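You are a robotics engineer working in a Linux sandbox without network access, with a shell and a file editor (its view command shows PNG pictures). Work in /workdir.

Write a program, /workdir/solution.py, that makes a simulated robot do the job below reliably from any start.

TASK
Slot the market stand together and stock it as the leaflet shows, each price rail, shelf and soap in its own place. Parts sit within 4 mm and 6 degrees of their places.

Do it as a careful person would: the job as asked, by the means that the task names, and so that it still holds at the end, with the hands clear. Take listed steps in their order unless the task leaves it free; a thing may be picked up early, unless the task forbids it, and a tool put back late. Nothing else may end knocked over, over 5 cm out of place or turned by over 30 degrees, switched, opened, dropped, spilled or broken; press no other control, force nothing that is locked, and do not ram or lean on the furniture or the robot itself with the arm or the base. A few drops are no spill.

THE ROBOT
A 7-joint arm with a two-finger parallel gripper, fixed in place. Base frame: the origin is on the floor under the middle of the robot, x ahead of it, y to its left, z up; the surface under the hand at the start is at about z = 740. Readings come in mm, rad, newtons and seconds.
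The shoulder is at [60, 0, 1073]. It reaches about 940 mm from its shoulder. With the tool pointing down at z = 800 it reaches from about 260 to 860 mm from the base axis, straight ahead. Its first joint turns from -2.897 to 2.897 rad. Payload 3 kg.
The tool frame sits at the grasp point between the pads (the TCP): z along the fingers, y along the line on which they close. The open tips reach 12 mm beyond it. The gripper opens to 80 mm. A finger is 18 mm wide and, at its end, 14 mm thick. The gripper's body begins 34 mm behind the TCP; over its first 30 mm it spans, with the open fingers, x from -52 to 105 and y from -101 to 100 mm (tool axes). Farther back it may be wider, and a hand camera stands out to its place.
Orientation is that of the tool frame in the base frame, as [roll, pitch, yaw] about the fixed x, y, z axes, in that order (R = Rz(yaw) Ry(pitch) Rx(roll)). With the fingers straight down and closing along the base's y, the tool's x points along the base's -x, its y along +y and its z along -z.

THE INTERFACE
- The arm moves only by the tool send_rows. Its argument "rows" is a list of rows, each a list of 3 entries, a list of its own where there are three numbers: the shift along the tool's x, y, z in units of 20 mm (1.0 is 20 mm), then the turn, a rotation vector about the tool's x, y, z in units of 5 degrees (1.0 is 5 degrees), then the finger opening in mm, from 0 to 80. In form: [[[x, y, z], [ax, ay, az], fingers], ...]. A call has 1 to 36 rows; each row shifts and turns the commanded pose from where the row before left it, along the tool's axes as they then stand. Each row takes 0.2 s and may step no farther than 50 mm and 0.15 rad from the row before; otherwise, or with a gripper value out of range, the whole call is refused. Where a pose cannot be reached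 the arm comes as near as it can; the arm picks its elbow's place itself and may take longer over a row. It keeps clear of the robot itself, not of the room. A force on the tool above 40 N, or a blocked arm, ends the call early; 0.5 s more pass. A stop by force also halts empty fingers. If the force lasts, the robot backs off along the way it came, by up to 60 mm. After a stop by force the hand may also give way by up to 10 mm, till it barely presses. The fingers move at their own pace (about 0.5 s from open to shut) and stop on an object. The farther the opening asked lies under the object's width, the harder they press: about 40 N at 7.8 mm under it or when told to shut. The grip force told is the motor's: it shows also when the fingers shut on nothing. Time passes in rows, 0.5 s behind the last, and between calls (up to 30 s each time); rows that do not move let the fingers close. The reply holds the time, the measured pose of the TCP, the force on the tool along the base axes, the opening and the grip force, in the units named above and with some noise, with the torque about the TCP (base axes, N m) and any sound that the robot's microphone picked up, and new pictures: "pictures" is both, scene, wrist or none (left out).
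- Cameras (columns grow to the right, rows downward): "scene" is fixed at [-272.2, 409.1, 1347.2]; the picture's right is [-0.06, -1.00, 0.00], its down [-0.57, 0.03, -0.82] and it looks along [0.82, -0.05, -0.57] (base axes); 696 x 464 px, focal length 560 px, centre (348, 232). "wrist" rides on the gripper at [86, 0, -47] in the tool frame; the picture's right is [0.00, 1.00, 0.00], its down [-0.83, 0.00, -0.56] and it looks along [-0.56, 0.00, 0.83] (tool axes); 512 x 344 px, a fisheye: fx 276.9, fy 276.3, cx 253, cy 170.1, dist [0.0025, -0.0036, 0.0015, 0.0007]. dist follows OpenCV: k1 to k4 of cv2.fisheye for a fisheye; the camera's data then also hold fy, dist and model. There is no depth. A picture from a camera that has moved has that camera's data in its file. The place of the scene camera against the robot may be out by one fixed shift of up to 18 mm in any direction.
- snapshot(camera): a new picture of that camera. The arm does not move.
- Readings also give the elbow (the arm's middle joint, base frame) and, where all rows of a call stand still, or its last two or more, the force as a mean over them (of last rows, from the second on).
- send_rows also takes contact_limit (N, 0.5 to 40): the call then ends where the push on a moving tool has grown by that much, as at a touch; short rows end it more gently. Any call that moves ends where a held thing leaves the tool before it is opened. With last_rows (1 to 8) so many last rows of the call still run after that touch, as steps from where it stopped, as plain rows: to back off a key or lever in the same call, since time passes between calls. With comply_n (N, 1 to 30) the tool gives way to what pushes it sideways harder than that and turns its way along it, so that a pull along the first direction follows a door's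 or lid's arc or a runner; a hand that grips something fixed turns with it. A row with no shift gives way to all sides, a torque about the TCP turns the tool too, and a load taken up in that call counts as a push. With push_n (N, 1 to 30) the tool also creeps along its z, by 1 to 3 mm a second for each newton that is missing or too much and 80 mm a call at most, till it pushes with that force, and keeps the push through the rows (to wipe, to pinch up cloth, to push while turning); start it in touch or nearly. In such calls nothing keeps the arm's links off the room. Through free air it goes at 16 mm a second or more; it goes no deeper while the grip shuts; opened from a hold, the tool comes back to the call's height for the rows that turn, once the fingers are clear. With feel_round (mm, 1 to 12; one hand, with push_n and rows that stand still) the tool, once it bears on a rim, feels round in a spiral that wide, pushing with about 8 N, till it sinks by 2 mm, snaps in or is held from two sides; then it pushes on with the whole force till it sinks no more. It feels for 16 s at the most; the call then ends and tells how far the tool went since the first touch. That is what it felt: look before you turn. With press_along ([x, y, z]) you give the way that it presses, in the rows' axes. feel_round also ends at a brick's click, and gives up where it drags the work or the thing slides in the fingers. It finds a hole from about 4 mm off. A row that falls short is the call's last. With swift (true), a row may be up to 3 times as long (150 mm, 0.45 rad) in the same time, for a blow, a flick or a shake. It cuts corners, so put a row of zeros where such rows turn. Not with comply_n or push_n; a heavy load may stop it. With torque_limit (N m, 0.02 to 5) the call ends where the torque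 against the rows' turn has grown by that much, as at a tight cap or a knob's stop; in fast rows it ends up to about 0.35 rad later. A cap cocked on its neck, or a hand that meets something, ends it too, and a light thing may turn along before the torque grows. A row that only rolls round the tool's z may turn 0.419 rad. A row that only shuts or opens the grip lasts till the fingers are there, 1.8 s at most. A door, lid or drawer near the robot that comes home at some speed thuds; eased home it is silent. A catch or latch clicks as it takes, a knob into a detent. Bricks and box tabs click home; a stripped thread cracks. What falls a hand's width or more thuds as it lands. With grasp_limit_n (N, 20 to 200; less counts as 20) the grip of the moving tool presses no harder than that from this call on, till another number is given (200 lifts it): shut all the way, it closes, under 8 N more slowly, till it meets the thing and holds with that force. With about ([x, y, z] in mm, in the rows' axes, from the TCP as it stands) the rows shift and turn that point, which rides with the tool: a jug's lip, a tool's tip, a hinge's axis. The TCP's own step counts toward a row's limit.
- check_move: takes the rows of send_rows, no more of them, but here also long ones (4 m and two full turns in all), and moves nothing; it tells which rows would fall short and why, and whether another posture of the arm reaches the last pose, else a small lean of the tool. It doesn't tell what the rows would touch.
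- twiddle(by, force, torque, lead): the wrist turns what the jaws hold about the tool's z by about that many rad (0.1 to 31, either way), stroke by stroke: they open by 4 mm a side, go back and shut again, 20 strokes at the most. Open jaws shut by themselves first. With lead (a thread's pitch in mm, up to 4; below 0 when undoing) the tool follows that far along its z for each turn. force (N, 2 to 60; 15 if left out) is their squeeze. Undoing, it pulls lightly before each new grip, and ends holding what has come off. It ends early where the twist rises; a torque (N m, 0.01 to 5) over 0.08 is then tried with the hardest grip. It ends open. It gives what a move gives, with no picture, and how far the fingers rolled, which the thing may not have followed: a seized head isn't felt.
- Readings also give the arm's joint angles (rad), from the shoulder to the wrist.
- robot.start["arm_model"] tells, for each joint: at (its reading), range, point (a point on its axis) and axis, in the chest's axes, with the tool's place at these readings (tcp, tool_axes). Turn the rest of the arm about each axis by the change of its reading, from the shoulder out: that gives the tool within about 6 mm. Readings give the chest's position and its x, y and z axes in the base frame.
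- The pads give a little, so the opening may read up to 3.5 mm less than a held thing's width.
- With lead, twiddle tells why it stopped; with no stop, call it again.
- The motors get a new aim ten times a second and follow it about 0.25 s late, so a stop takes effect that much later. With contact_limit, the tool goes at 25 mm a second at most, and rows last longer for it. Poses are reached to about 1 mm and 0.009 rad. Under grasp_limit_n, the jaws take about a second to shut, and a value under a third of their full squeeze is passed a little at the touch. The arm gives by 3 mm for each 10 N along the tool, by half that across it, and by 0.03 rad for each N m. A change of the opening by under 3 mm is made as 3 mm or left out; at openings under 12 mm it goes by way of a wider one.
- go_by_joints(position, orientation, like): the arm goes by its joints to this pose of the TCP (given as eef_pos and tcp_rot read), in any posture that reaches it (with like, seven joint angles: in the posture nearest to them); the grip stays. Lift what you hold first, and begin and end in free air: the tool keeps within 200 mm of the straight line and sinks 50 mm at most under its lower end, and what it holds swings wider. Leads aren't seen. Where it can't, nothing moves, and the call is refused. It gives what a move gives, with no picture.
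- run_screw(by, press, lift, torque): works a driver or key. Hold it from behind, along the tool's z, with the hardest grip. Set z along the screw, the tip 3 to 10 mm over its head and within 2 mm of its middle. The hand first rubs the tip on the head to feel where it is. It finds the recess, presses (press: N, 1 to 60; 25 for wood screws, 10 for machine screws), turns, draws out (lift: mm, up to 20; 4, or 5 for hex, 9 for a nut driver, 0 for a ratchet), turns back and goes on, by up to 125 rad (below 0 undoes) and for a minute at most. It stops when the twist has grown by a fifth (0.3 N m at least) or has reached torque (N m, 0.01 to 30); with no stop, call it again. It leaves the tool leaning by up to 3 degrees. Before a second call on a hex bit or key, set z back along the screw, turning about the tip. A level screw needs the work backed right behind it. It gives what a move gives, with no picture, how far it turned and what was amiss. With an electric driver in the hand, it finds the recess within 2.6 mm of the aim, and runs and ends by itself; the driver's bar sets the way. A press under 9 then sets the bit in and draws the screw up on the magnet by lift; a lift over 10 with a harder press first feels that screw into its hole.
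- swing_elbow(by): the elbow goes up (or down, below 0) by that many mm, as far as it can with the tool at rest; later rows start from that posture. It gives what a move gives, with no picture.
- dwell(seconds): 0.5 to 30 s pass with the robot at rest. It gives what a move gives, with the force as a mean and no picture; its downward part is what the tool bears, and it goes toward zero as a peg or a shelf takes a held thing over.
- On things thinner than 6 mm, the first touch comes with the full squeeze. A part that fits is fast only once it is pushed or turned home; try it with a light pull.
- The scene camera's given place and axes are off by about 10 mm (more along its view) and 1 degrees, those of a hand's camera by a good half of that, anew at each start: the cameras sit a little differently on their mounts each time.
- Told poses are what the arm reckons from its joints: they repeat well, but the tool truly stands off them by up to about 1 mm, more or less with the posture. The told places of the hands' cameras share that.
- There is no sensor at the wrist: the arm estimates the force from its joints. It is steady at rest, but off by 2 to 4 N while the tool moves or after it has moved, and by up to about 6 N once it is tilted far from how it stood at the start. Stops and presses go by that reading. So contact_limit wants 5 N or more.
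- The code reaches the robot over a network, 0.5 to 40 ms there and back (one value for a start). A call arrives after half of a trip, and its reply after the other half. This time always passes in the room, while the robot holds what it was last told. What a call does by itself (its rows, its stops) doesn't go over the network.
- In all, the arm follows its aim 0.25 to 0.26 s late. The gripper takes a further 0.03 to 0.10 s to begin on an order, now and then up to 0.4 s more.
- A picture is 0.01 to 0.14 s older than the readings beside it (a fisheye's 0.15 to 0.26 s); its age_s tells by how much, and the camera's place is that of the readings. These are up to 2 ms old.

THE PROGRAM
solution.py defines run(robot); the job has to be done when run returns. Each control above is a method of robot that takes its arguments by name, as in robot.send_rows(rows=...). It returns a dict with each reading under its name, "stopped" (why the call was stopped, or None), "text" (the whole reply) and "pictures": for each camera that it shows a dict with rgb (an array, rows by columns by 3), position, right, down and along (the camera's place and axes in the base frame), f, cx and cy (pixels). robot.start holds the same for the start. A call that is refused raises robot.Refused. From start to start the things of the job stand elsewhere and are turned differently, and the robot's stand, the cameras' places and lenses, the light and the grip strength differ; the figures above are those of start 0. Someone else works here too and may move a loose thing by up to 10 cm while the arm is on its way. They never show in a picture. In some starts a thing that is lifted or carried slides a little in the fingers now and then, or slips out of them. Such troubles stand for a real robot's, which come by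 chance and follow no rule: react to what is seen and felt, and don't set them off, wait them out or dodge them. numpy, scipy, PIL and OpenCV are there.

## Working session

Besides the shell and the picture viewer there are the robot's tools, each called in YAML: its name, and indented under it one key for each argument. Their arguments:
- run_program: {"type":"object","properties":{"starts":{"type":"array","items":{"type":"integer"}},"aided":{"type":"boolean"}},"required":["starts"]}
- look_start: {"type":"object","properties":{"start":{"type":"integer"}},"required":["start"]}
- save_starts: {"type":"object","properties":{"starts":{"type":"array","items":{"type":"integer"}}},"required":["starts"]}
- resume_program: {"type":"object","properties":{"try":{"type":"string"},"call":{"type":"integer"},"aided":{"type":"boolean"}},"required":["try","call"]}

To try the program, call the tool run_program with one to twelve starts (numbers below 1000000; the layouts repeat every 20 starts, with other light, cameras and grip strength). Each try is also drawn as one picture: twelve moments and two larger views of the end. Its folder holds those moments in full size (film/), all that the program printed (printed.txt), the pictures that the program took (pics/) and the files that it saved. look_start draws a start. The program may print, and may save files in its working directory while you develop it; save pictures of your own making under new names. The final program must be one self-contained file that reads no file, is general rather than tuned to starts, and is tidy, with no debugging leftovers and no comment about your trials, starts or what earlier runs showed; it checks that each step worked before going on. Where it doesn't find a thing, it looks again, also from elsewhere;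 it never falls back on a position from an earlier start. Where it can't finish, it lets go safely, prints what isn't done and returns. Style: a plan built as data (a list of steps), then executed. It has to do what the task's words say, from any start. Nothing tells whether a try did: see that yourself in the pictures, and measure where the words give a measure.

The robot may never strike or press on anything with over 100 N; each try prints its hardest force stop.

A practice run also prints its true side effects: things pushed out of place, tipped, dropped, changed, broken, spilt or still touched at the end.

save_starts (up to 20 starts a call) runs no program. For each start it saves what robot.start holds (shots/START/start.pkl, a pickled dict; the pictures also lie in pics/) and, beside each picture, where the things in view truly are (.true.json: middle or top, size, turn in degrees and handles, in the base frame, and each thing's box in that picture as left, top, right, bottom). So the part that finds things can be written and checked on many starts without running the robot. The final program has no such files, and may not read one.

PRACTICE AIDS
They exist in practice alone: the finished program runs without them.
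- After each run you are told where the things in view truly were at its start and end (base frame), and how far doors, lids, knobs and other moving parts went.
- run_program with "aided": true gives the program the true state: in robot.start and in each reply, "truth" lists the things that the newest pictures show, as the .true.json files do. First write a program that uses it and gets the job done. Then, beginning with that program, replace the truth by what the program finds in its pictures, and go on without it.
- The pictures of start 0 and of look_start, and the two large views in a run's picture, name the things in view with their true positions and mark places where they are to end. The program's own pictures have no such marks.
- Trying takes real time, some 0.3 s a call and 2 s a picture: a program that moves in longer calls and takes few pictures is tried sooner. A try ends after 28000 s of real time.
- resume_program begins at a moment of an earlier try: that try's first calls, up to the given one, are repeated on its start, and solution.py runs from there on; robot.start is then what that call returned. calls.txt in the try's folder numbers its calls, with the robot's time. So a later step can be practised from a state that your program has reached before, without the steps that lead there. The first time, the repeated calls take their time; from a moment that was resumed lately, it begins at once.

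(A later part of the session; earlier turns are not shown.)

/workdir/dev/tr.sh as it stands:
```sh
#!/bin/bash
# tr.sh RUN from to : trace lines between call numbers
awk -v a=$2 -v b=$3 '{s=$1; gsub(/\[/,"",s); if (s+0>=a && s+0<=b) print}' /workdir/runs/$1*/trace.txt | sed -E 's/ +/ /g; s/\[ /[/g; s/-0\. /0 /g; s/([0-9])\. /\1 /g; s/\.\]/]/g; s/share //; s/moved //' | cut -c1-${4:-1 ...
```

run_program:
  starts: [115,116,117,118,119,120,121,122,123,124]

```text
start 115: the program ran to its end; ended at 2165 s after 1162 calls; force stops 0; side effects: none; picture: runs/027_start115/film.png
truly, at the start (base frame, mm): stand base middle [619.0, 481.0, 750.0], turned -44.0 degrees; stepped side panel middle [770.0, 322.0, 839.0], turned -72.0 degrees; stepped side panel middle [787.0, 273.0, 839.0], turned -72.0 degrees; price rail middle [637.0, 102.0, 761.0], turned -45.0 degrees; price rail middle [660.0, 126.0, 761.0], turned -45.0 degrees; price rail middle [614.0, 79.0, 761.0], turned -45.0 degrees; arched sign middle [684.0, 149.0, 784.0], turned -45.0 degrees; tin shelf middle [390.0, 639.0, 758.0], turned -42.0 degrees; soap shelf middle [444.0, 698.0, 758.0], turned -42.0 degrees; candle shelf middle [336.0, 579.0, 758.0], turned -42.0 degrees; balm tin middle [202.0, 524.0, 751.0], turned -56.0 degrees; guest soap middle [421.0, 443.0, 763.0], turned -9.0 degrees; balm tin middle [476.0, 370.0, 751.0], turned 175.0 degrees; guest soap middle [269.0, 744.0, 763.0], turned 114.0 degrees; balm tin middle [372.0, 394.0, 751.0], turned -104.0 degrees; guest soap middle [305.0, 424.0, 763.0], turned 111.0 degrees
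truly, at the end (base frame, mm): 
[303] tin shelf: it has slipped out of the fingers
[706] tin: it has slipped out of the fingers
[870] tin: the tin isn't where it was
[925] tin: the tin is nowhere to be seen
[942] tin: the arm fell short
[979] tin: the tin isn't where it was
[1162] Not done: tin (pocket 3 of the lowest shelf)
done 16/17 calls 1162 pics 240 real 3322s cpu 882s mem 1045

start 116: the program ran to its end; ended at 1359 s after 779 calls; force stops 0; side effects: none; picture: runs/027_start116/film.png
truly, at the start (base frame, mm): stand base middle [696.0, 331.0, 750.0], turned -46.0 degrees; stepped side panel middle [882.0, 243.0, 839.0], turned -49.0 degrees; stepped side panel middle [916.0, 203.0, 839.0], turned -49.0 degrees; price rail middle [794.0, 21.0, 761.0], turned -53.0 degrees; price rail middle [821.0, 41.0, 761.0], turned -53.0 degrees; price rail middle [768.0, 1.0, 761.0], turned -53.0 degrees; arched sign middle [847.0, 61.0, 784.0], turned -53.0 degrees; tin shelf middle [491.0, 565.0, 758.0], turned -44.0 degrees; soap shelf middle [546.0, 622.0, 758.0], turned -44.0 degrees; candle shelf middle [435.0, 507.0, 758.0], turned -44.0 degrees; balm tin middle [464.0, 227.0, 751.0], turned 29.0 degrees; guest soap middle [622.0, 182.0, 763.0], turned -152.0 degrees; balm tin middle [301.0, 413.0, 751.0], turned -162.0 degrees; guest soap middle [454.0, 314.0, 763.0], turned 111.0 degrees; balm tin middle [395.0, 376.0, 751.0], turned 71.0 degrees; guest soap middle [542.0, 233.0, 763.0], turned -84.0 degrees
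truly, at the end (base frame, mm): stand base middle [699.0, 330.0, 750.0], turned -45.0 degrees; stepped side panel middle [632.0, 399.0, 840.0], turned -45.0 degrees; stepped side panel middle [767.0, 262.0, 840.0], turned -45.0 degrees; price rail middle [642.0, 274.0, 779.0], turned 135.0 degrees; price rail middle [679.0, 310.0, 819.0], turned 135.0 degrees; price rail middle [715.0, 346.0, 859.0], turned -45.0 degrees; arched sign middle [489.0, 241.0, 762.0], turned 175.0 degrees; tin shelf middle [653.0, 285.0, 800.0], turned -45.0 degrees; soap shelf middle [690.0, 322.0, 840.0], turned -45.0 degrees; candle shelf middle [727.0, 358.0, 880.0], turned -45.0 degrees; balm tin middle [461.0, 220.0, 751.0], turned 27.0 degrees; guest soap middle [622.0, 182.0, 763.0], turned -152.0 degrees; balm tin middle [301.0, 413.0, 751.0], turned -162.0 degrees; guest soap middle [410.0, 286.0, 750.0], turned 115.0 degrees; balm tin middle [389.0, 376.0, 751.0], turned 64.0 degrees; guest soap middle [552.0, 306.0, 750.0], turned 48.0 degrees
[329] soap shelf: it has slipped out of the fingers
[371] soap shelf: it has slipped out of the fingers
[556] sign: the sign isn't where it was
[576] sign: the fingers missed the sign
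[602] sign: the fingers missed the sign
[628] sign: the fingers missed the sign
[779] Not done: sign (posts), candle (pocket 1 of the top shelf), candle (pocket 2 of the top shelf), green soap (pocket 1 of the middle shelf), pink soap (pocket 2 of the middle shelf), blue soap (pocket 3 of the middle shelf), tin (pocket 1 of the lowest shelf), tin (pocket 2 of the lowest shelf), tin (pocket 3 of the lowest shelf)
done 8/17 calls 779 pics 143 real 2178s cpu 321s mem 950

start 117: the program ran to its end; ended at 1498 s after 918 calls; force stops 0; side effects: none; picture: runs/027_start117/film.png
truly, at the start (base frame, mm): stand base middle [435.0, 544.0, 750.0], turned -129.0 degrees; stepped side panel middle [646.0, 405.0, 839.0], turned -41.0 degrees; stepped side panel middle [685.0, 372.0, 839.0], turned -41.0 degrees; price rail middle [512.0, 199.0, 761.0], turned -40.0 degrees; price rail middle [533.0, 225.0, 761.0], turned -40.0 degrees; price rail middle [491.0, 174.0, 761.0], turned -40.0 degrees; arched sign middle [554.0, 250.0, 784.0], turned -40.0 degrees; tin shelf middle [267.0, 752.0, 758.0], turned -43.0 degrees; soap shelf middle [321.0, 810.0, 758.0], turned -43.0 degrees; candle shelf middle [212.0, 694.0, 758.0], turned -43.0 degrees; balm tin middle [54.0, 635.0, 751.0], turned -22.0 degrees; guest soap middle [249.0, 369.0, 763.0], turned -48.0 degrees; balm tin middle [21.0, 580.0, 751.0], turned 123.0 degrees; guest soap middle [330.0, 333.0, 763.0], turned -172.0 degrees; balm tin middle [203.0, 552.0, 751.0], turned 48.0 degrees; guest soap middle [189.0, 454.0, 763.0], turned 35.0 degrees
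truly, at the end (base frame, mm): stand base middle [435.0, 544.0, 750.0], turned -129.0 degrees; stepped side panel middle [495.0, 619.0, 840.0], turned 51.0 degrees; stepped side panel middle [375.0, 469.0, 840.0], turned 51.0 degrees; price rail middle [499.0, 493.0, 779.0], turned 52.0 degrees; price rail middle [458.0, 526.0, 819.0], turned -129.0 degrees; price rail middle [417.0, 558.0, 859.0], turned -129.0 degrees; arched sign middle [374.0, 593.0, 941.0], turned -129.0 degrees; tin shelf middle [486.0, 504.0, 800.0], turned 52.0 degrees; soap shelf middle [445.0, 537.0, 840.0], turned -129.0 degrees; candle shelf middle [405.0, 568.0, 880.0], turned -129.0 degrees; balm tin middle [450.0, 457.0, 811.0], turned -46.0 degrees; guest soap middle [408.0, 490.0, 863.0], turned 52.0 degrees; balm tin middle [524.0, 552.0, 811.0], turned -110.0 degrees; guest soap middle [445.0, 537.0, 863.0], turned -129.0 degrees; balm tin middle [487.0, 504.0, 811.0], turned 159.0 degrees; guest soap middle [483.0, 584.0, 863.0], turned 51.0 degrees
[334] soap shelf: it has slipped out of the fingers
[557] candle: the candle isn't where it was
[758] tin: it has slipped out of the fingers
[918] The stand is built and stocked.
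done 17/17 calls 918 pics 171 real 2411s cpu 320s mem 1062

start 118: the program ran to its end; ended at 1563 s after 997 calls; force stops 0; side effects: none; picture: runs/027_start118/film.png
truly, at the start (base frame, mm): stand base middle [783.0, -131.0, 750.0], turned 2.0 degrees; stepped side panel middle [799.0, -383.0, 839.0], turned -118.0 degrees; stepped side panel middle [775.0, -429.0, 839.0], turned -118.0 degrees; price rail middle [569.0, -447.0, 761.0], turned -89.0 degrees; price rail middle [602.0, -446.0, 761.0], turned -89.0 degrees; price rail middle [536.0, -447.0, 761.0], turned -89.0 degrees; arched sign middle [635.0, -446.0, 784.0], turned -89.0 degrees; tin shelf middle [800.0, 114.0, 758.0], turned -92.0 degrees; soap shelf middle [880.0, 111.0, 758.0], turned -92.0 degrees; candle shelf middle [720.0, 117.0, 758.0], turned -92.0 degrees; balm tin middle [557.0, 161.0, 751.0], turned -81.0 degrees; guest soap middle [550.0, -101.0, 763.0], turned -113.0 degrees; balm tin middle [550.0, 15.0, 751.0], turned -168.0 degrees; guest soap middle [611.0, -39.0, 763.0], turned 60.0 degrees; balm tin middle [630.0, 76.0, 751.0], turned -88.0 degrees; guest soap middle [629.0, 167.0, 763.0], turned -123.0 degrees
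truly, at the end (base frame, mm): stand base middle [762.0, -135.0, 750.0], turned 3.0 degrees; stepped side panel middle [858.0, -130.0, 840.0], turned -177.0 degrees; stepped side panel middle [666.0, -140.0, 840.0], turned -177.0 degrees; price rail middle [763.0, -158.0, 859.0], turned 3.0 degrees; arched sign middle [766.0, -213.0, 941.0], turned 3.0 degrees; tin shelf middle [759.0, -70.0, 800.0], turned 3.0 degrees; soap shelf middle [762.0, -122.0, 840.0], turned -177.0 degrees; candle shelf middle [764.0, -174.0, 880.0], turned -177.0 degrees; balm tin middle [759.0, -70.0, 811.0], turned 103.0 degrees; guest soap middle [822.0, -120.0, 863.0], turned -176.0 degrees; balm tin middle [819.0, -66.0, 811.0], turned -1.0 degrees; guest soap middle [762.0, -122.0, 863.0], turned -177.0 degrees; balm tin middle [699.0, -72.0, 811.0], turned -143.0 degrees; guest soap middle [702.0, -126.0, 863.0], turned 3.0 degrees; votive candle middle [722.0, -177.0, 902.0], turned 118.0 degrees; votive candle middle [806.0, -171.0, 902.0], turned -167.0 degrees
[336] tin shelf: it has slipped out of the fingers
[378] tin shelf: it has slipped out of the fingers
[472] soap shelf: it has slipped out of the fingers
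[635] candle: it has slipped out of the fingers
[997] The stand is built and stocked.
done 17/17 calls 997 pics 178 real 2461s cpu 296s mem 847

start 119: the program ran to its end; ended at 1570 s after 730 calls; force stops 2, the hardest at 82 N; side effects: ms shelf soap on the floor; picture: runs/027_start119/film.png
truly, at the start (base frame, mm): stand base middle [540.0, 526.0, 750.0], turned -41.0 degrees; stepped side panel middle [738.0, 451.0, 839.0], turned -38.0 degrees; stepped side panel middle [779.0, 419.0, 839.0], turned -38.0 degrees; price rail middle [638.0, 213.0, 761.0], turned -47.0 degrees; price rail middle [662.0, 236.0, 761.0], turned -47.0 degrees; price rail middle [614.0, 190.0, 761.0], turned -47.0 degrees; arched sign middle [686.0, 258.0, 784.0], turned -47.0 degrees; tin shelf middle [347.0, 740.0, 758.0], turned -41.0 degrees; soap shelf middle [400.0, 800.0, 758.0], turned -41.0 degrees; candle shelf middle [295.0, 680.0, 758.0], turned -41.0 degrees; balm tin middle [330.0, 443.0, 751.0], turned 24.0 degrees; guest soap middle [358.0, 497.0, 763.0], turned -36.0 degrees; balm tin middle [196.0, 663.0, 751.0], turned 26.0 degrees; guest soap middle [267.0, 504.0, 763.0], turned -152.0 degrees; balm tin middle [325.0, 548.0, 751.0], turned -28.0 degrees; guest soap middle [387.0, 386.0, 763.0], turned 161.0 degrees
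truly, at the end (base frame, mm): stand base middle [569.0, 446.0, 750.0], turned -44.0 degrees; stepped side panel middle [501.0, 513.0, 840.0], turned -44.0 degrees; stepped side panel middle [638.0, 379.0, 840.0], turned -44.0 degrees; price rail middle [513.0, 388.0, 779.0], turned -44.0 degrees; price rail middle [549.0, 426.0, 819.0], turned -44.0 degrees; price rail middle [585.0, 463.0, 859.0], turned -44.0 degrees; arched sign middle [760.0, 464.0, 763.0], turned -113.0 degrees; tin shelf middle [524.0, 400.0, 801.0], turned -44.0 degrees; soap shelf middle [427.0, -379.0, 4.0], turned -83.0 degrees; candle shelf middle [294.0, 680.0, 758.0], turned -41.0 degrees; balm tin middle [330.0, 443.0, 751.0], turned 24.0 degrees; guest soap middle [358.0, 497.0, 763.0], turned -36.0 degrees; balm tin middle [196.0, 663.0, 751.0], turned 26.0 degrees; guest soap middle [267.0, 504.0, 763.0], turned -152.0 degrees; balm tin middle [325.0, 548.0, 751.0], turned -28.0 degrees; guest soap middle [382.0, 387.0, 763.0], turned 161.0 degrees
[356] soap shelf: it has slipped out of the fingers
[397] soap shelf: the arm was stopped in row 26: the force on the tool passed its limit at 82 N (the readings are from after the stop); the commanded pose is now the measured one
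[416] soap shelf: the soap shelf has shifted in the fingers
[468] soap shelf: it has slipped out of the fingers
[518] soap shelf: the soap shelf is nowhere to be seen
[564] soap shelf: the soap shelf is nowhere to be seen
[730] Not done: soap shelf (middle tabs), candle shelf (top tabs), sign (posts), candle (pocket 1 of the top shelf), candle (pocket 2 of the top shelf), green soap (pocket 1 of the middle shelf), pink soap (pocket 2 of the middle shelf), blue soap
done 6/17 calls 730 pics 168 real 2583s cpu 570s mem 1018

start 120: the program ran to its end; ended at 1535 s after 987 calls; force stops 0; side effects: none; picture: runs/027_start120/film.png
truly, at the start (base frame, mm): stand base middle [605.0, 392.0, 750.0], turned -45.0 degrees; stepped side panel middle [782.0, 270.0, 839.0], turned -61.0 degrees; stepped side panel middle [808.0, 224.0, 839.0], turned -61.0 degrees; price rail middle [676.0, 65.0, 761.0], turned -51.0 degrees; price rail middle [701.0, 86.0, 761.0], turned -51.0 degrees; price rail middle [650.0, 44.0, 761.0], turned -51.0 degrees; arched sign middle [727.0, 107.0, 784.0], turned -51.0 degrees; tin shelf middle [412.0, 606.0, 758.0], turned -40.0 degrees; soap shelf middle [463.0, 668.0, 758.0], turned -40.0 degrees; candle shelf middle [361.0, 545.0, 758.0], turned -40.0 degrees; balm tin middle [222.0, 569.0, 751.0], turned -122.0 degrees; guest soap middle [513.0, 241.0, 763.0], turned 46.0 degrees; balm tin middle [288.0, 470.0, 751.0], turned -145.0 degrees; guest soap middle [321.0, 410.0, 763.0], turned -113.0 degrees; balm tin middle [402.0, 388.0, 751.0], turned 75.0 degrees; guest soap middle [437.0, 275.0, 763.0], turned 119.0 degrees
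truly, at the end (base frame, mm): stand base middle [607.0, 391.0, 750.0], turned -46.0 degrees; stepped side panel middle [540.0, 459.0, 840.0], turned -46.0 degrees; stepped side panel middle [674.0, 322.0, 840.0], turned -46.0 degrees; price rail middle [549.0, 334.0, 779.0], turned -46.0 degrees; price rail middle [587.0, 370.0, 819.0], turned -46.0 degrees; price rail middle [624.0, 407.0, 859.0], turned -46.0 degrees; arched sign middle [663.0, 445.0, 941.0], turned -46.0 degrees; tin shelf middle [560.0, 345.0, 800.0], turned -46.0 degrees; soap shelf middle [598.0, 382.0, 840.0], turned -46.0 degrees; candle shelf middle [635.0, 418.0, 880.0], turned -45.0 degrees; balm tin middle [559.0, 344.0, 811.0], turned 118.0 degrees; guest soap middle [556.0, 425.0, 863.0], turned -46.0 degrees; balm tin middle [518.0, 387.0, 811.0], turned 108.0 degrees; guest soap middle [598.0, 383.0, 863.0], turned 134.0 degrees; balm tin middle [602.0, 301.0, 811.0], turned 120.0 degrees; guest soap middle [640.0, 340.0, 863.0], turned 135.0 degrees
[340] tin shelf: it has slipped out of the fingers
[418] tin shelf: it has slipped out of the fingers
[651] candle: the candle has been moved
[834] tin: it has slipped out of the fingers
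[987] The stand is built and stocked.
done 17/17 calls 987 pics 179 real 2460s cpu 270s mem 1071

start 121: the program ran to its end; ended at 870 s after 463 calls; force stops 0; side effects: none; picture: runs/027_start121/film.png
truly, at the start (base frame, mm): stand base middle [557.0, 427.0, 750.0], turned -126.0 degrees; stepped side panel middle [711.0, 289.0, 839.0], turned -39.0 degrees; stepped side panel middle [751.0, 256.0, 839.0], turned -39.0 degrees; price rail middle [616.0, 65.0, 761.0], turned -45.0 degrees; price rail middle [640.0, 88.0, 761.0], turned -45.0 degrees; price rail middle [593.0, 41.0, 761.0], turned -45.0 degrees; arched sign middle [663.0, 111.0, 784.0], turned -45.0 degrees; tin shelf middle [321.0, 562.0, 758.0], turned -39.0 degrees; soap shelf middle [371.0, 624.0, 758.0], turned -39.0 degrees; candle shelf middle [271.0, 500.0, 758.0], turned -39.0 degrees; balm tin middle [131.0, 515.0, 751.0], turned -102.0 degrees; guest soap middle [253.0, 348.0, 763.0], turned -53.0 degrees; balm tin middle [468.0, 258.0, 751.0], turned -133.0 degrees; guest soap middle [437.0, 189.0, 763.0], turned -174.0 degrees; balm tin middle [195.0, 658.0, 751.0], turned -34.0 degrees; guest soap middle [377.0, 294.0, 763.0], turned -49.0 degrees
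truly, at the end (base frame, mm): stand base middle [557.0, 427.0, 750.0], turned -126.0 degrees; stepped side panel middle [501.0, 349.0, 840.0], turned -126.0 degrees; stepped side panel middle [614.0, 505.0, 840.0], turned -126.0 degrees; price rail middle [492.0, 475.0, 779.0], turned 54.0 degrees; price rail middle [605.0, 348.0, 763.0], turned -98.0 degrees; price rail middle [591.0, 39.0, 761.0], turned -45.0 degrees; arched sign middle [766.0, 314.0, 800.0], turned -129.0 degrees; tin shelf middle [321.0, 562.0, 758.0], turned -39.0 degrees; soap shelf middle [371.0, 624.0, 758.0], turned -39.0 degrees; candle shelf middle [271.0, 500.0, 758.0], turned -39.0 degrees; balm tin middle [131.0, 515.0, 751.0], turned -102.0 degrees; guest soap middle [253.0, 348.0, 763.0], turned -53.0 degrees; balm tin middle [468.0, 258.0, 751.0], turned -133.0 degrees; guest soap middle [437.0, 189.0, 763.0], turned -174.0 degrees; balm tin middle [195.0, 658.0, 751.0], turned -34.0 degrees; guest soap middle [377.0, 294.0, 763.0], turned -49.0 degrees
[267] soap rail: it has slipped out of the fingers
[308] soap rail: the soap rail can't be reached
[327] soap rail: the soap rail can't be reached
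[346] soap rail: the soap rail can't be reached
[365] soap rail: the soap rail can't be reached
[384] soap rail: the soap rail can't be reached
[463] Not done: soap rail (middle slots), candle rail (top slots), tin shelf (lowest tabs), soap shelf (middle tabs), candle shelf (top tabs), sign (posts), candle (pocket 1 of the top shelf), candle (pocket 2 of the top shelf), green soap (pocket 1 of the middle shelf), pink soap (pocket 2 of the middle shelf), blue soap (pocket 3 of the middle shelf), tin (pocket 1 of the lowest shelf), tin (pocket 2 of 
done 3/17 calls 463 pics 112 real 1725s cpu 308s mem 1208

start 122: the program ran to its end; ended at 1050 s after 410 calls; force stops 0; side effects: none; picture: runs/027_start122/film.png
truly, at the start (base frame, mm): stand base middle [469.0, 479.0, 750.0], turned -44.0 degrees; stepped side panel middle [606.0, 372.0, 839.0], turned -50.0 degrees; stepped side panel middle [639.0, 332.0, 839.0], turned -50.0 degrees; price rail middle [558.0, 123.0, 761.0], turned -49.0 degrees; price rail middle [583.0, 145.0, 761.0], turned -49.0 degrees; price rail middle [533.0, 102.0, 761.0], turned -49.0 degrees; arched sign middle [609.0, 166.0, 784.0], turned -49.0 degrees; tin shelf middle [284.0, 667.0, 758.0], turned -50.0 degrees; soap shelf middle [346.0, 718.0, 758.0], turned -50.0 degrees; candle shelf middle [223.0, 616.0, 758.0], turned -50.0 degrees; balm tin middle [92.0, 526.0, 751.0], turned 127.0 degrees; guest soap middle [224.0, 461.0, 763.0], turned -116.0 degrees; balm tin middle [354.0, 393.0, 751.0], turned -43.0 degrees; guest soap middle [158.0, 555.0, 763.0], turned -17.0 degrees; balm tin middle [143.0, 482.0, 751.0], turned 82.0 degrees; guest soap middle [285.0, 448.0, 763.0], turned -50.0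 degrees
truly, at the end (base frame, mm): stand base middle [469.0, 479.0, 750.0], turned -44.0 degrees; stepped side panel middle [608.0, 374.0, 839.0], turned -50.0 degrees; stepped side panel middle [640.0, 333.0, 839.0], turned -50.0 degrees; price rail middle [558.0, 123.0, 761.0], turned -49.0 degrees; price rail middle [583.0, 145.0, 761.0], turned -49.0 degrees; price rail middle [533.0, 102.0, 761.0], turned -49.0 degrees; arched sign middle [609.0, 166.0, 784.0], turned -49.0 degrees; tin shelf middle [284.0, 667.0, 758.0], turned -50.0 degrees; soap shelf middle [346.0, 718.0, 758.0], turned -50.0 degrees; candle shelf middle [223.0, 616.0, 758.0], turned -50.0 degrees; balm tin middle [92.0, 526.0, 751.0], turned 127.0 degrees; guest soap middle [224.0, 461.0, 763.0], turned -116.0 degrees; balm tin middle [354.0, 393.0, 751.0], turned -43.0 degrees; guest soap middle [158.0, 555.0, 763.0], turned -17.0 degrees; balm tin middle [143.0, 482.0, 751.0], turned 82.0 degrees; guest soap middle [285.0, 448.0, 763.0], turned -50.0 degrees
[96] panel: the panel is nowhere to be seen
[107] panel: the fingers met something on their way to the panel
[118] panel: the fingers met something on their way to the panel
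[174] panel: the panel is nowhere to be seen
[191] panel: the arm fell short
[208] panel: the arm fell short
[410] Not done: panel (left groove), panel (right groove), tin rail (lowest slots), soap rail (middle slots), candle rail (top slots), tin shelf (lowest tabs), soap shelf (middle tabs), candle shelf (top tabs), sign (posts), candle (pocket 1 of the top shelf), candle (pocket 2 of the top shelf), green soap (pocket 1 of the middle shelf), pink soap (pocket 2 of the middle shelf), blue soap (pocket 3 of the middle s
done 0/17 calls 410 pics 123 real 1758s cpu 443s mem 1452

start 123: the program ran to its end; ended at 953 s after 448 calls; force stops 0; side effects: none; picture: runs/027_start123/film.png
truly, at the start (base frame, mm): stand base middle [499.0, 488.0, 750.0], turned 40.0 degrees; stepped side panel middle [664.0, 409.0, 839.0], turned -38.0 degrees; stepped side panel middle [705.0, 377.0, 839.0], turned -38.0 degrees; price rail middle [607.0, 172.0, 761.0], turned -39.0 degrees; price rail middle [628.0, 198.0, 761.0], turned -39.0 degrees; price rail middle [587.0, 147.0, 761.0], turned -39.0 degrees; arched sign middle [649.0, 224.0, 784.0], turned -39.0 degrees; tin shelf middle [310.0, 695.0, 758.0], turned -45.0 degrees; soap shelf middle [366.0, 752.0, 758.0], turned -45.0 degrees; candle shelf middle [254.0, 638.0, 758.0], turned -45.0 degrees; balm tin middle [260.0, 453.0, 751.0], turned 82.0 degrees; guest soap middle [351.0, 343.0, 763.0], turned -15.0 degrees; balm tin middle [78.0, 635.0, 751.0], turned -163.0 degrees; guest soap middle [146.0, 614.0, 763.0], turned -78.0 degrees; balm tin middle [201.0, 523.0, 751.0], turned -160.0 degrees; guest soap middle [302.0, 402.0, 763.0], turned -24.0 degrees
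truly, at the end (base frame, mm): stand base middle [500.0, 488.0, 750.0], turned 40.0 degrees; stepped side panel middle [574.0, 549.0, 840.0], turned 40.0 degrees; stepped side panel middle [426.0, 426.0, 841.0], turned 40.0 degrees; price rail middle [552.0, 426.0, 779.0], turned -140.0 degrees; price rail middle [519.0, 465.0, 819.0], turned -141.0 degrees; price rail middle [524.0, 441.0, 825.0], turned -124.0 degrees; arched sign middle [826.0, 315.0, 780.0], turned -100.0 degrees; tin shelf middle [310.0, 695.0, 758.0], turned -45.0 degrees; soap shelf middle [366.0, 752.0, 758.0], turned -45.0 degrees; candle shelf middle [254.0, 638.0, 758.0], turned -45.0 degrees; balm tin middle [260.0, 453.0, 751.0], turned 82.0 degrees; guest soap middle [351.0, 343.0, 763.0], turned -15.0 degrees; balm tin middle [78.0, 635.0, 751.0], turned -163.0 degrees; guest soap middle [146.0, 614.0, 763.0], turned -78.0 degrees; balm tin middle [201.0, 523.0, 751.0], turned -160.0 degrees; guest soap middle [302.0, 402.0, 763.0], turned -24.0 degrees
[252] candle rail: it has slipped out of the fingers
[293] candle rail: the candle rail can't be reached
[312] candle rail: the candle rail can't be reached
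[331] candle rail: the candle rail can't be reached
[350] candle rail: the candle rail can't be reached
[369] candle rail: the candle rail can't be reached
[448] Not done: candle rail (top slots), tin shelf (lowest tabs), soap shelf (middle tabs), candle shelf (top tabs), sign (posts), candle (pocket 1 of the top shelf), candle (pocket 2 of the top shelf), green soap (pocket 1 of the middle shelf), pink soap (pocket 2 of the middle shelf), blue soap (pocket 3 of the middle shelf), tin (pocket 1 of the lowest shelf), tin (pocket 2 of the 
done 4/17 calls 448 pics 106 real 1940s cpu 446s mem 964

start 124: the program ran to its end; ended at 2058 s after 1223 calls; force stops 0; side effects: none; picture: runs/027_start124/film.png
truly, at the start (base frame, mm): stand base middle [463.0, 392.0, 750.0], turned -45.0 degrees; stepped side panel middle [663.0, 313.0, 839.0], turned -34.0 degrees; stepped side panel middle [706.0, 283.0, 839.0], turned -34.0 degrees; price rail middle [564.0, 104.0, 761.0], turned -47.0 degrees; price rail middle [588.0, 126.0, 761.0], turned -47.0 degrees; price rail middle [540.0, 81.0, 761.0], turned -47.0 degrees; arched sign middle [611.0, 149.0, 784.0], turned -47.0 degrees; tin shelf middle [274.0, 592.0, 758.0], turned -45.0 degrees; soap shelf middle [330.0, 648.0, 758.0], turned -45.0 degrees; candle shelf middle [217.0, 535.0, 758.0], turned -45.0 degrees; balm tin middle [94.0, 509.0, 751.0], turned -89.0 degrees; guest soap middle [245.0, 284.0, 763.0], turned -62.0 degrees; balm tin middle [175.0, 423.0, 751.0], turned -21.0 degrees; guest soap middle [256.0, 391.0, 763.0], turned 33.0 degrees; balm tin middle [423.0, 661.0, 751.0], turned -56.0 degrees; guest soap middle [488.0, 579.0, 763.0], turned -115.0 degrees
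truly, at the end (base frame, mm): stand base middle [466.0, 392.0, 750.0], turned -46.0 degrees; stepped side panel middle [533.0, 323.0, 840.0], turned -46.0 degrees; stepped side panel middle [399.0, 461.0, 840.0], turned -46.0 degrees; price rail middle [408.0, 335.0, 779.0], turned -46.0 degrees; price rail middle [446.0, 372.0, 819.0], turned -46.0 degrees; price rail middle [483.0, 408.0, 859.0], turned -46.0 degrees; arched sign middle [522.0, 447.0, 941.0], turned -46.0 degrees; tin shelf middle [420.0, 346.0, 800.0], turned -46.0 degrees; soap shelf middle [457.0, 383.0, 840.0], turned -46.0 degrees; candle shelf middle [494.0, 420.0, 880.0], turned -46.0 degrees; balm tin middle [378.0, 388.0, 811.0], turned 126.0 degrees; guest soap middle [416.0, 426.0, 863.0], turned 134.0 degrees; balm tin middle [461.0, 302.0, 811.0], turned 162.0 degrees; guest soap middle [458.0, 383.0, 863.0], turned -46.0 degrees; balm tin middle [419.0, 345.0, 811.0], turned -42.0 degrees; guest soap middle [499.0, 338.0, 863.0], turned 134.0 degrees
[413] soap shelf: it has slipped out of the fingers
[494] candle shelf: no candle shelf is to be seen
[586] candle shelf: the candle shelf isn't where it was
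[742] candle: the candle isn't where it was
[926] tin: it has slipped out of the fingers
[1016] tin: the tin isn't where it was
[1223] The stand is built and stocked.
done 17/17 calls 1223 pics 231 real 3246s cpu 634s mem 896
```

```bash
cd /workdir/dev
bash tr.sh 027_start122 0 100 190 | head -70
```

```text
[0 0s] survey
[24 43s] grip (0,) -> 0.0 13.7 F [-0.7, -0.4, 1.1]
[26 51s] feel TOUCH end-goal [0.5 0.3 37.2] F [-0.3, 1.0, 4.2]
[27 52s] find_kit [v1,v2,v3,v4,v5,v6,v7]
[38 123s] fit#0 stand [v0] 0.65 n 1906 [-10.5 0.2 7.8 -0.3 1.7 1 ]
[38 123s] -> survey [v1,v2,v3,v4,v5,v6,v7]
[38 123s] read_leaflet [v1,v2,v3,v4,v5,v6,v7]
[41 137s] -> read_leaflet [[tin,soap,candle],[green,pink,blue]]
[41 137s] attempt panel
[41 137s] missing []
[41 137s] place_base
[41 137s] take panel 5.7 grip[0 39 128 0 -28 90] [629.3 309.7 744.5 0 0 -50.7]->[376.6 544.5 745.2 0 0 -45.1]
[41 137s] straighten_arm
[46 145s] fit#1 panel [v12] 0.69 n 159 [-0.3 0.1 -0.7 0.5 0.1 0.6]
[49 148s] fit#2 panel [v12,v13] 0.62 n 267 [-0.1 0 -0.1 0.1 0 0 ]
[49 148s] find_again panel
[60 164s] fit#3 panel [v14,v15,v16] 0.47 n 436 [-2.1 -1.4 -0.8 -1 3.9 1.8]
[60 164s] fit#4 panel [v14,v15,v16] 0.45 n 460 [0 0.6 0.2 -0.8 0.3 -0.1]
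[60 164s] fit#5 panel [v14,v15,v16] 0.39 n 320 [0 0.2 -15.3 0.2 0.1 0 ]
[69 188s] fit#6 panel [v17,v18,v19] 0.28 n 125 [5.3 0.4 -9 2.1 1.2 -5.5]
[69 188s] fit#7 panel [v17,v18,v19] 0.45 n 430 [1.3 -5 -17.6 1.5 -1.3 -0.5]
[69 188s] fit#8 panel [v17,v18,v19] 0.38 n 335 [0.1 -3.5 -9.6 -4.4 0 0.2]
[87 231s] fit#9 panel [v20,v21,v22,v23,v24,v25] 0.55 n 485 [-0.1 0 0.1 0 0 0 ]
[87 231s] fit#10 panel [v20,v21,v22,v23,v24,v25] 0.55 n 488 [0.2 -0.9 -6.3 -4.4 0.6 -3.3]
[87 231s] fit#11 panel [v20,v21,v22,v23,v24,v25] 0.50 n 456 [0.7 2.2 -5.4 -3.5 1.3 -1.1]
[96 260s] fit#12 panel [v26,v27,v28] 0.51 n 457 [1.2 -0.6 -32.5 -1 -0.2 0.7]
[96 260s] fit#13 panel [v26,v27,v28] 0.36 n 305 [0.2 1.4 -11 0.6 -0.1 0.4]
[96 260s] fit#14 panel [v26,v27,v28] 0.37 n 371 [7.1 -0.8 8.3 1 3.3 0 ]
[96 260s] PRINT panel: the panel is nowhere to be seen
[96 260s] recover
[97 273s] attempt panel
[97 273s] missing []
[97 273s] place_base
[97 273s] take panel 4.6 grip[0 39 128 0 -28 90] [596.4 350 744.5 0 0 -50.7]->[376.6 544.5 745.2 0 0 -45.1]
[97 273s] straighten_arm
```

```bash
cd /workdir/dev; python show.py 027_start122 s=2 c=2 f1 f2; cat ../src/c_camera.py
```

```text
# ---------------------------------------------------------------- pictures and edge fitting

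REACHES = (6, 4, 3, 2, 2)             # how many pixels away an edge is looked for, round by round


class View:
    """One picture.  `mount` is shared by a camera's pictures and holds its calibration."""

    def __init__(self, picture, mount=None, tool=None, opening=80.0):
        self.rgb = np.asarray(picture["rgb"])
        self.smooth = cv2.GaussianBlur(self.rgb.astype(np.float32), (0, 0), 0.7)
        u, _, vt = np.linalg.svd(np.array([picture["right"], picture["down"], picture["along"]]).T)
        self.told = np.eye(4)
        self.told[:3, :3], self.told[:3, 3] = u @ vt, picture["position"]
        self.focal = np.array([picture["f"], picture.get("fy", picture["f"])])
        self.centre = np.array([picture["cx"], picture["cy"]])
        self.dist = picture["dist"] if picture.get("model") == "fisheye" else None
        self.mount = np.zeros(6) if mount is None else mount
        self.tool, self.opening = tool, opening
        self.classes = self.free = None
        self.trust = 0.3 if self.dist is None else 1.0        # the scene camera sees less finely

    @property
    def T(self):
        return self.told @ twist(self.mount)

    def from_tool(self):
        """The same picture with the tool's frame for the base frame."""
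        view = copy.copy(self)
        view.told, view.tool = inv(self.tool) @ self.told, np.eye(4)
        return view

    def project(self, points):
        local = apply(inv(self.T), points)
        if self.dist is None:
            return local[..., :2] / np.maximum(local[..., 2:], 1e-3) * self.focal + self.centre
        r = np.hypot(local[..., 0], local[..., 1]) + 1e-9
        angle = np.arctan2(r, local[..., 2])
        bent = angle * np.polyval([*self.dist[::-1], 1.0], angle ** 2)
        return local[..., :2] * (bent / r)[..., None] * self.focal + self.centre

    def rays(self, pixels):
        flat = (np.asarray(pixels, float) - self.centre) / self.focal
        if self.dist is not None:
            bent = np.linalg.norm(flat, axis=-1, keepdims=True) + 1e-9
            angle = bent / np.polyval([*self.dist[::-1], 1.0], bent ** 2)
            flat = flat / bent * np.tan(angle)
        return unit(np.concatenate([flat, np.ones_like(flat[..., :1])], -1)) @ self.T[:3, :3].T

    def on_level(self, pixels, z):
        """Where the pixels' rays meet the height z; far away where they don't."""
        rays, eye = self.rays(pixels), self.T[:3, 3]
        return eye + rays * ((z - eye[2]) / np.minimum(rays[..., 2:], -1e-3))

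    def inside(self, pixels, margin=3):
        size = np.array(self.rgb.shape[1::-1])
        return ((pixels >= margin) & (pixels <= size - 1 - margin)).all(-1)

    def across(self, edges, T):
        """The pixels of the edge points of a thing at T, and the unit vectors across the edges there."""
        points = apply(T, edges[:, 0])
        pixels = self.project(points)
        tangent = unit(self.project(points + 0.2 * edges[:, 1] @ T[:3, :3].T) - pixels)
        return pixels, tangent[:, ::-1] * [1, -1]

    def colours(self, pixels):
        return np.stack([map_coordinates(self.smooth[..., c], [pixels[..., 1], pixels[..., 0]],
                                         order=1, mode="nearest") for c in range(3)], -1)

    def beside(self, colour, pixels, normal):
        """1 where the colour lies on either side of the pixels, much less where it doesn't."""
        if colour is None:
            return 1.0
        sides = [map_coordinates(self.classes[colour], np.moveaxis(side[..., ::-1], -1, 0), float, order=1)
                 for side in (pixels + 1.5 * normal, pixels - 1.5 * normal)]
        return np.clip(0.15 + np.maximum(*sides) / 127, 0, 1)

    def hidden(self, points, shape, T, grow):
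        """Which points lie behind a shape whose boxes are grown by `grow`."""
        eye, local = apply(inv(T), self.T[:3, 3]), apply(inv(T), points)
        low, high = shape.boxes[:, 0] - grow, shape.boxes[:, 1] + grow
        apart = ((eye < low) | (eye > high)).any(1)
        rate = 1 / (local - eye + 1e-9)[:, None]
        t0, t1 = (low[apart] - eye) * rate, (high[apart] - eye) * rate
        enter, leave = np.minimum(t0, t1).max(-1), np.maximum(t0, t1).min(-1)
        return ((enter < leave) & (enter < 1) & (leave > 0)).any(1)

    def hand_mask(self, grow):
        """True in the pixels of the hand camera that the gripper may cover."""
        mask = np.zeros(self.rgb.shape[:2], np.uint8)
        if self.dist is not None:
            hand = hand_shape(round(self.opening))
            for low, high in hand.boxes[np.abs(hand.boxes[:, :, 0]).max(1) < 25]:
                pixels = self.project(apply(self.tool, box_skin(low - grow, high + grow)))
                corners = cv2.convexHull(pixels.astype(np.int32))
                if high[1] - low[1] < 100:
                    cv2.fillConvexPoly(mask, corners, 1)
            rim = apply(self.tool, lattice((22 + grow, -110, -34 + grow), (22 + grow, 110, -34 + grow), 10))
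            rim = np.vstack([self.project(rim), [(900, 900), (-400, 900)]])
            cv2.fillPoly(mask, [rim.astype(np.int32)], 1)
        return mask > 0


def visible_edges(view, shape, T, others=(), slack=1.0):
    """The edge rows that show clearly in a view, and how near each one's neighbour edge is."""
    edges = shape.edges
    world = edges_at(edges, T)
    points = world[:, 0]
    sight = unit(view.T[:3, 3] - points)
    facing = np.einsum("nk,njk->nj", sight, world[:, 2:4]) > 0
    pixels, normal = view.across(edges, T)
    widths = np.abs(np.einsum("njk,nk->nj", view.project(points[:, None] + world[:, 4:]) - pixels[:, None], normal))
    room = np.where(facing.all(1), widths.min(1), 99.0)
    keep = facing.any(1) & (room > 3.0) & view.inside(pixels, 5) & (abs((sight * world[:, 1]).sum(1)) < 0.97)
    index = np.flatnonzero(keep)
    column, row = np.round(pixels[index]).astype(int).T
    index = index[~view.hand_mask(slack)[row, column]]
    if len(shape.boxes) > 1:
        index = index[~view.hidden(points[index], shape, T, -0.25)]
    for other in others:
        index = index[~view.hidden(points[index], other.shape, other.T, slack)]
    return edges[index], room[index]


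def match_edges(view, edges, room, T, reach, colour=None):
    """Look across each edge for the picture's nearest clear step, best one beside the thing's colour."""
    pixels, normal = view.across(edges, T)
    offsets = np.arange(-reach - 1, reach + 1.01, 0.5)
    lines = pixels[:, None] + offsets[None, :, None] * normal[:, None]
    profile = view.colours(lines)
    step = np.linalg.norm(profile[:, 2:] - profile[:, :-2], axis=-1)
    left, middle, right = step[:, :-2], step[:, 1:-1], step[:, 2:]
    offsets = offsets[2:-2]
    peaks = (middle >= left) & (middle > right) & (abs(offsets) < np.maximum(room[:, None] * 0.6, 2))
    peaks = peaks * view.beside(colour, lines[:, 2:-2], normal[:, None])
    merit = peaks * np.sqrt(middle) * np.exp(-0.5 * (offsets / (0.8 * reach)) ** 2)
    best = np.arange(len(edges)), merit.argmax(1)
    left, middle, right = left[best], middle[best], right[best]
    offset = offsets[best[1]] + 0.25 * (left - right) / np.minimum(left - 2 * middle + right, -1e-6)
    floor = 2.0 + 0.015 * profile.mean((1, 2))
    weight = np.clip(middle / floor - 1, 0, 3) / 3 * peaks[best]
    return pixels + np.clip(offset, -reach, reach)[:, None] * normal, normal, weight


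def solve(residuals, x, sigma, weight, scale):
    """A few robust Gauss-Newton steps on x, which is drawn toward zero by the prior sigma."""
    steps = np.minimum(sigma, np.tile([0.1] * 3 + [1e-3] * 3, len(x) // 6))
    r = residuals(x)
    J = np.stack([(residuals(x + h * e) - r) / h for h, e in zip(steps, np.eye(len(x)))], 1)
    dx = np.zeros(len(x))
    for spread in (2 * scale, scale, scale, scale, scale):
        w = weight / (1 + ((r + J @ dx) / spread) ** 2) ** 2 / max(1.0, scale) ** 2
        information = J.T @ (J * w[:, None]) + np.diag(1 / sigma ** 2)
        dx = -np.linalg.solve(information, J.T @ (w * r) + x / sigma ** 2)
    return x + dx, r + J @ dx


@dataclass
class Fit:
    T: np.ndarray
    share: float          # of the edge points expected in view, those that were found
    count: int
    merit: float          # for comparing fits: the clear edge points found, less those missed

    @property
    def good(self):
        return self.share > 0.55 and self.count > 25


def best_of(fits):
    return max(fits, key=lambda fit: fit.merit)


def spread_of(x, y, z, roll, pitch, yaw):
    return np.r_[x, y, z, np.radians([roll, pitch, yaw])]


def pivot_of(shape, T):
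    """An upright frame in the middle of a thing, square to it."""
    x, y, _ = T[:3, np.argmin(abs(T[2, :2]))]
    return pose(*apply(T, shape.middle), np.degrees(np.arctan2(y, x)))


def fit_edges(views, shape, T, sigma, others=(), reaches=REACHES, about=None, slack=1.0):
    """Refine the pose T, whose errors in the frame `about` are as large as sigma."""
    sides = [shape.shown_in(view, T) for view in views]
    if sides[0].variants:
        return best_of(fit_edges(views, variant, T, sigma, others, reaches, about) for variant in shape.variants)
    about = pivot_of(shape, T) if about is None else about
    x, found, local = np.zeros(6), Fit(T, 0.0, 0, -np.inf), inv(about) @ T

    def placed(x):
        return about @ twist(x) @ local

    for turn, reach in enumerate(reaches):
        if turn < 3:
            shown = [visible_edges(v, side, placed(x), others, slack) for v, side in zip(views, sides)]
        matches = [(v, e[:, 0], *match_edges(v, e, room, placed(x), reach, side.colour))
                   for v, side, (e, room) in zip(views, sides, shown) if len(e)]
        if not matches:
            break
        weight = np.concatenate([m[-1] for m in matches])
        trust = np.concatenate([np.full(len(m[1]), m[0].trust) for m in matches])

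        def residuals(x):
            return np.concatenate([((v.project(apply(placed(x), p)) - seen) * n).sum(1)
                                   for v, p, seen, n, _ in matches])

        x, r = solve(residuals, x, sigma, weight, reach / 2)
        hits = (abs(r) < 1.0) & (weight > 0)
        merit = trust @ np.where(hits, np.minimum(2 * weight, 1) - r ** 2 / 2, -1) - np.sum((x / sigma) ** 2) / 4
        found = Fit(placed(x), float(hits.mean()), int(hits.sum()), merit)
    return found


def edge_strength(view, shape, T, others, poses):
    """For each of the poses near T, the sum of the picture's steps in colour across the edges."""
    shape = shape.shown_in(view, T)
    edges = visible_edges(view, shape, T, others)[0]
    edges = edges[::1 + len(edges) // 160]
    normal = view.across(edges, T)[1]
    pixels = view.project(apply_each(poses, edges[:, 0]))
    step = np.linalg.norm(view.colours(pixels + 2 * normal) - view.colours(pixels - 2 * normal), axis=-1)
    return np.where(view.inside(pixels), np.tanh(step / 12) * view.beside(shape.colour, pixels, normal), 0.4).sum(-1)


def fit_widely(views, shape, T, sigma, span, others=(), about=None):
    """Like fit_edges, where the pose T may also be out by as much as `span`."""
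    about = pivot_of(shape, T) if about is None else about
    best = best_of(fit_edges(views, shape, T, sigma, others, reaches, about) for reaches in (REACHES, (2, 2, 2)))
    random = np.random.default_rng(0)
    for _ in range(3 * span.any()):
        steps = random.uniform(-1, 1, (2000, 6)) * (random.random((2000, 6)) < 0.6) * (span > 0)
        start = best.T if best.share > 0.4 else T
        poses = about @ twist(steps * span) @ inv(about) @ start
        scores = sum(edge_strength(view, shape, start, others, poses) for view in views)
        fits, tried = [], np.zeros(6)
        for _ in range(4):
            scores[abs(steps - tried).max(1) < 0.2] = -1
            tried = steps[scores.argmax()]
            fits.append(fit_edges(views, shape, poses[scores.argmax()], sigma, others, about=about))
        better = best_of(fits)
        if better.merit > best.merit + 4:
            best = better
        elif best.good:
            break
    return best


def align(view, things, middle):
    """Correct a camera's mount so that its picture agrees with the things round `middle`."""
    edges = [edges_at(visible_edges(view, thing.shape, thing.T, [t for t in things if t is not thing])[0], thing.T)
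             for thing in things if thing.shape.paint]
    everything = Shape(np.zeros((2, 3)), np.vstack(edges))
    fit = fit_widely([view], everything, np.eye(4), spread_of(15, 15, 15, 1, 1, 1), spread_of(50, 50, 0, 0, 0, 2),
                     about=pose(*middle))
    if fit.good:
        view.mount[:] = untwist(inv(view.told) @ inv(fit.T) @ view.T)


def calibrate(views, base_in_view, table, table_spread):
    """The camera's mount and the base's pose, from the base as each view alone shows it."""
    shape, mount, T = SHAPES["base"], views[0].mount, base_in_view[0]
    T = upright(T, table)
    sigma = np.r_[spread_of(12, 12, 12, 1.5, 1.5, 1.5), spread_of(60, 60, table_spread, 0.05, 0.05, 5)]
    x = np.r_[mount, np.zeros(6)]
    for reach in (3, 2, 2):
        matches = []
        for view, seen_at in zip(views, base_in_view):
            edges, room = visible_edges(view, shape, seen_at, slack=12.0)
            matches.append((view, edges[:, 0], *match_edges(view, edges, room, seen_at, reach)))

        def residuals(x):
            mount[:] = x[:6]
            return np.concatenate([((v.project(apply(T @ twist(x[6:]), p)) - seen) * n).sum(1)
                                   for v, p, seen, n, _ in matches])

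        weight = np.concatenate([m[-1] for m in matches])
        for scale in (30, 8, 2, 1) if reach == 3 else (1,):
            x = solve(residuals, x, sigma, weight, scale)[0]
        r = residuals(x)
        base_in_view = [T @ twist(x[6:])] * len(views)
    return base_in_view[0], float(np.mean((abs(r) < 1.0) & (weight > 0)))
```

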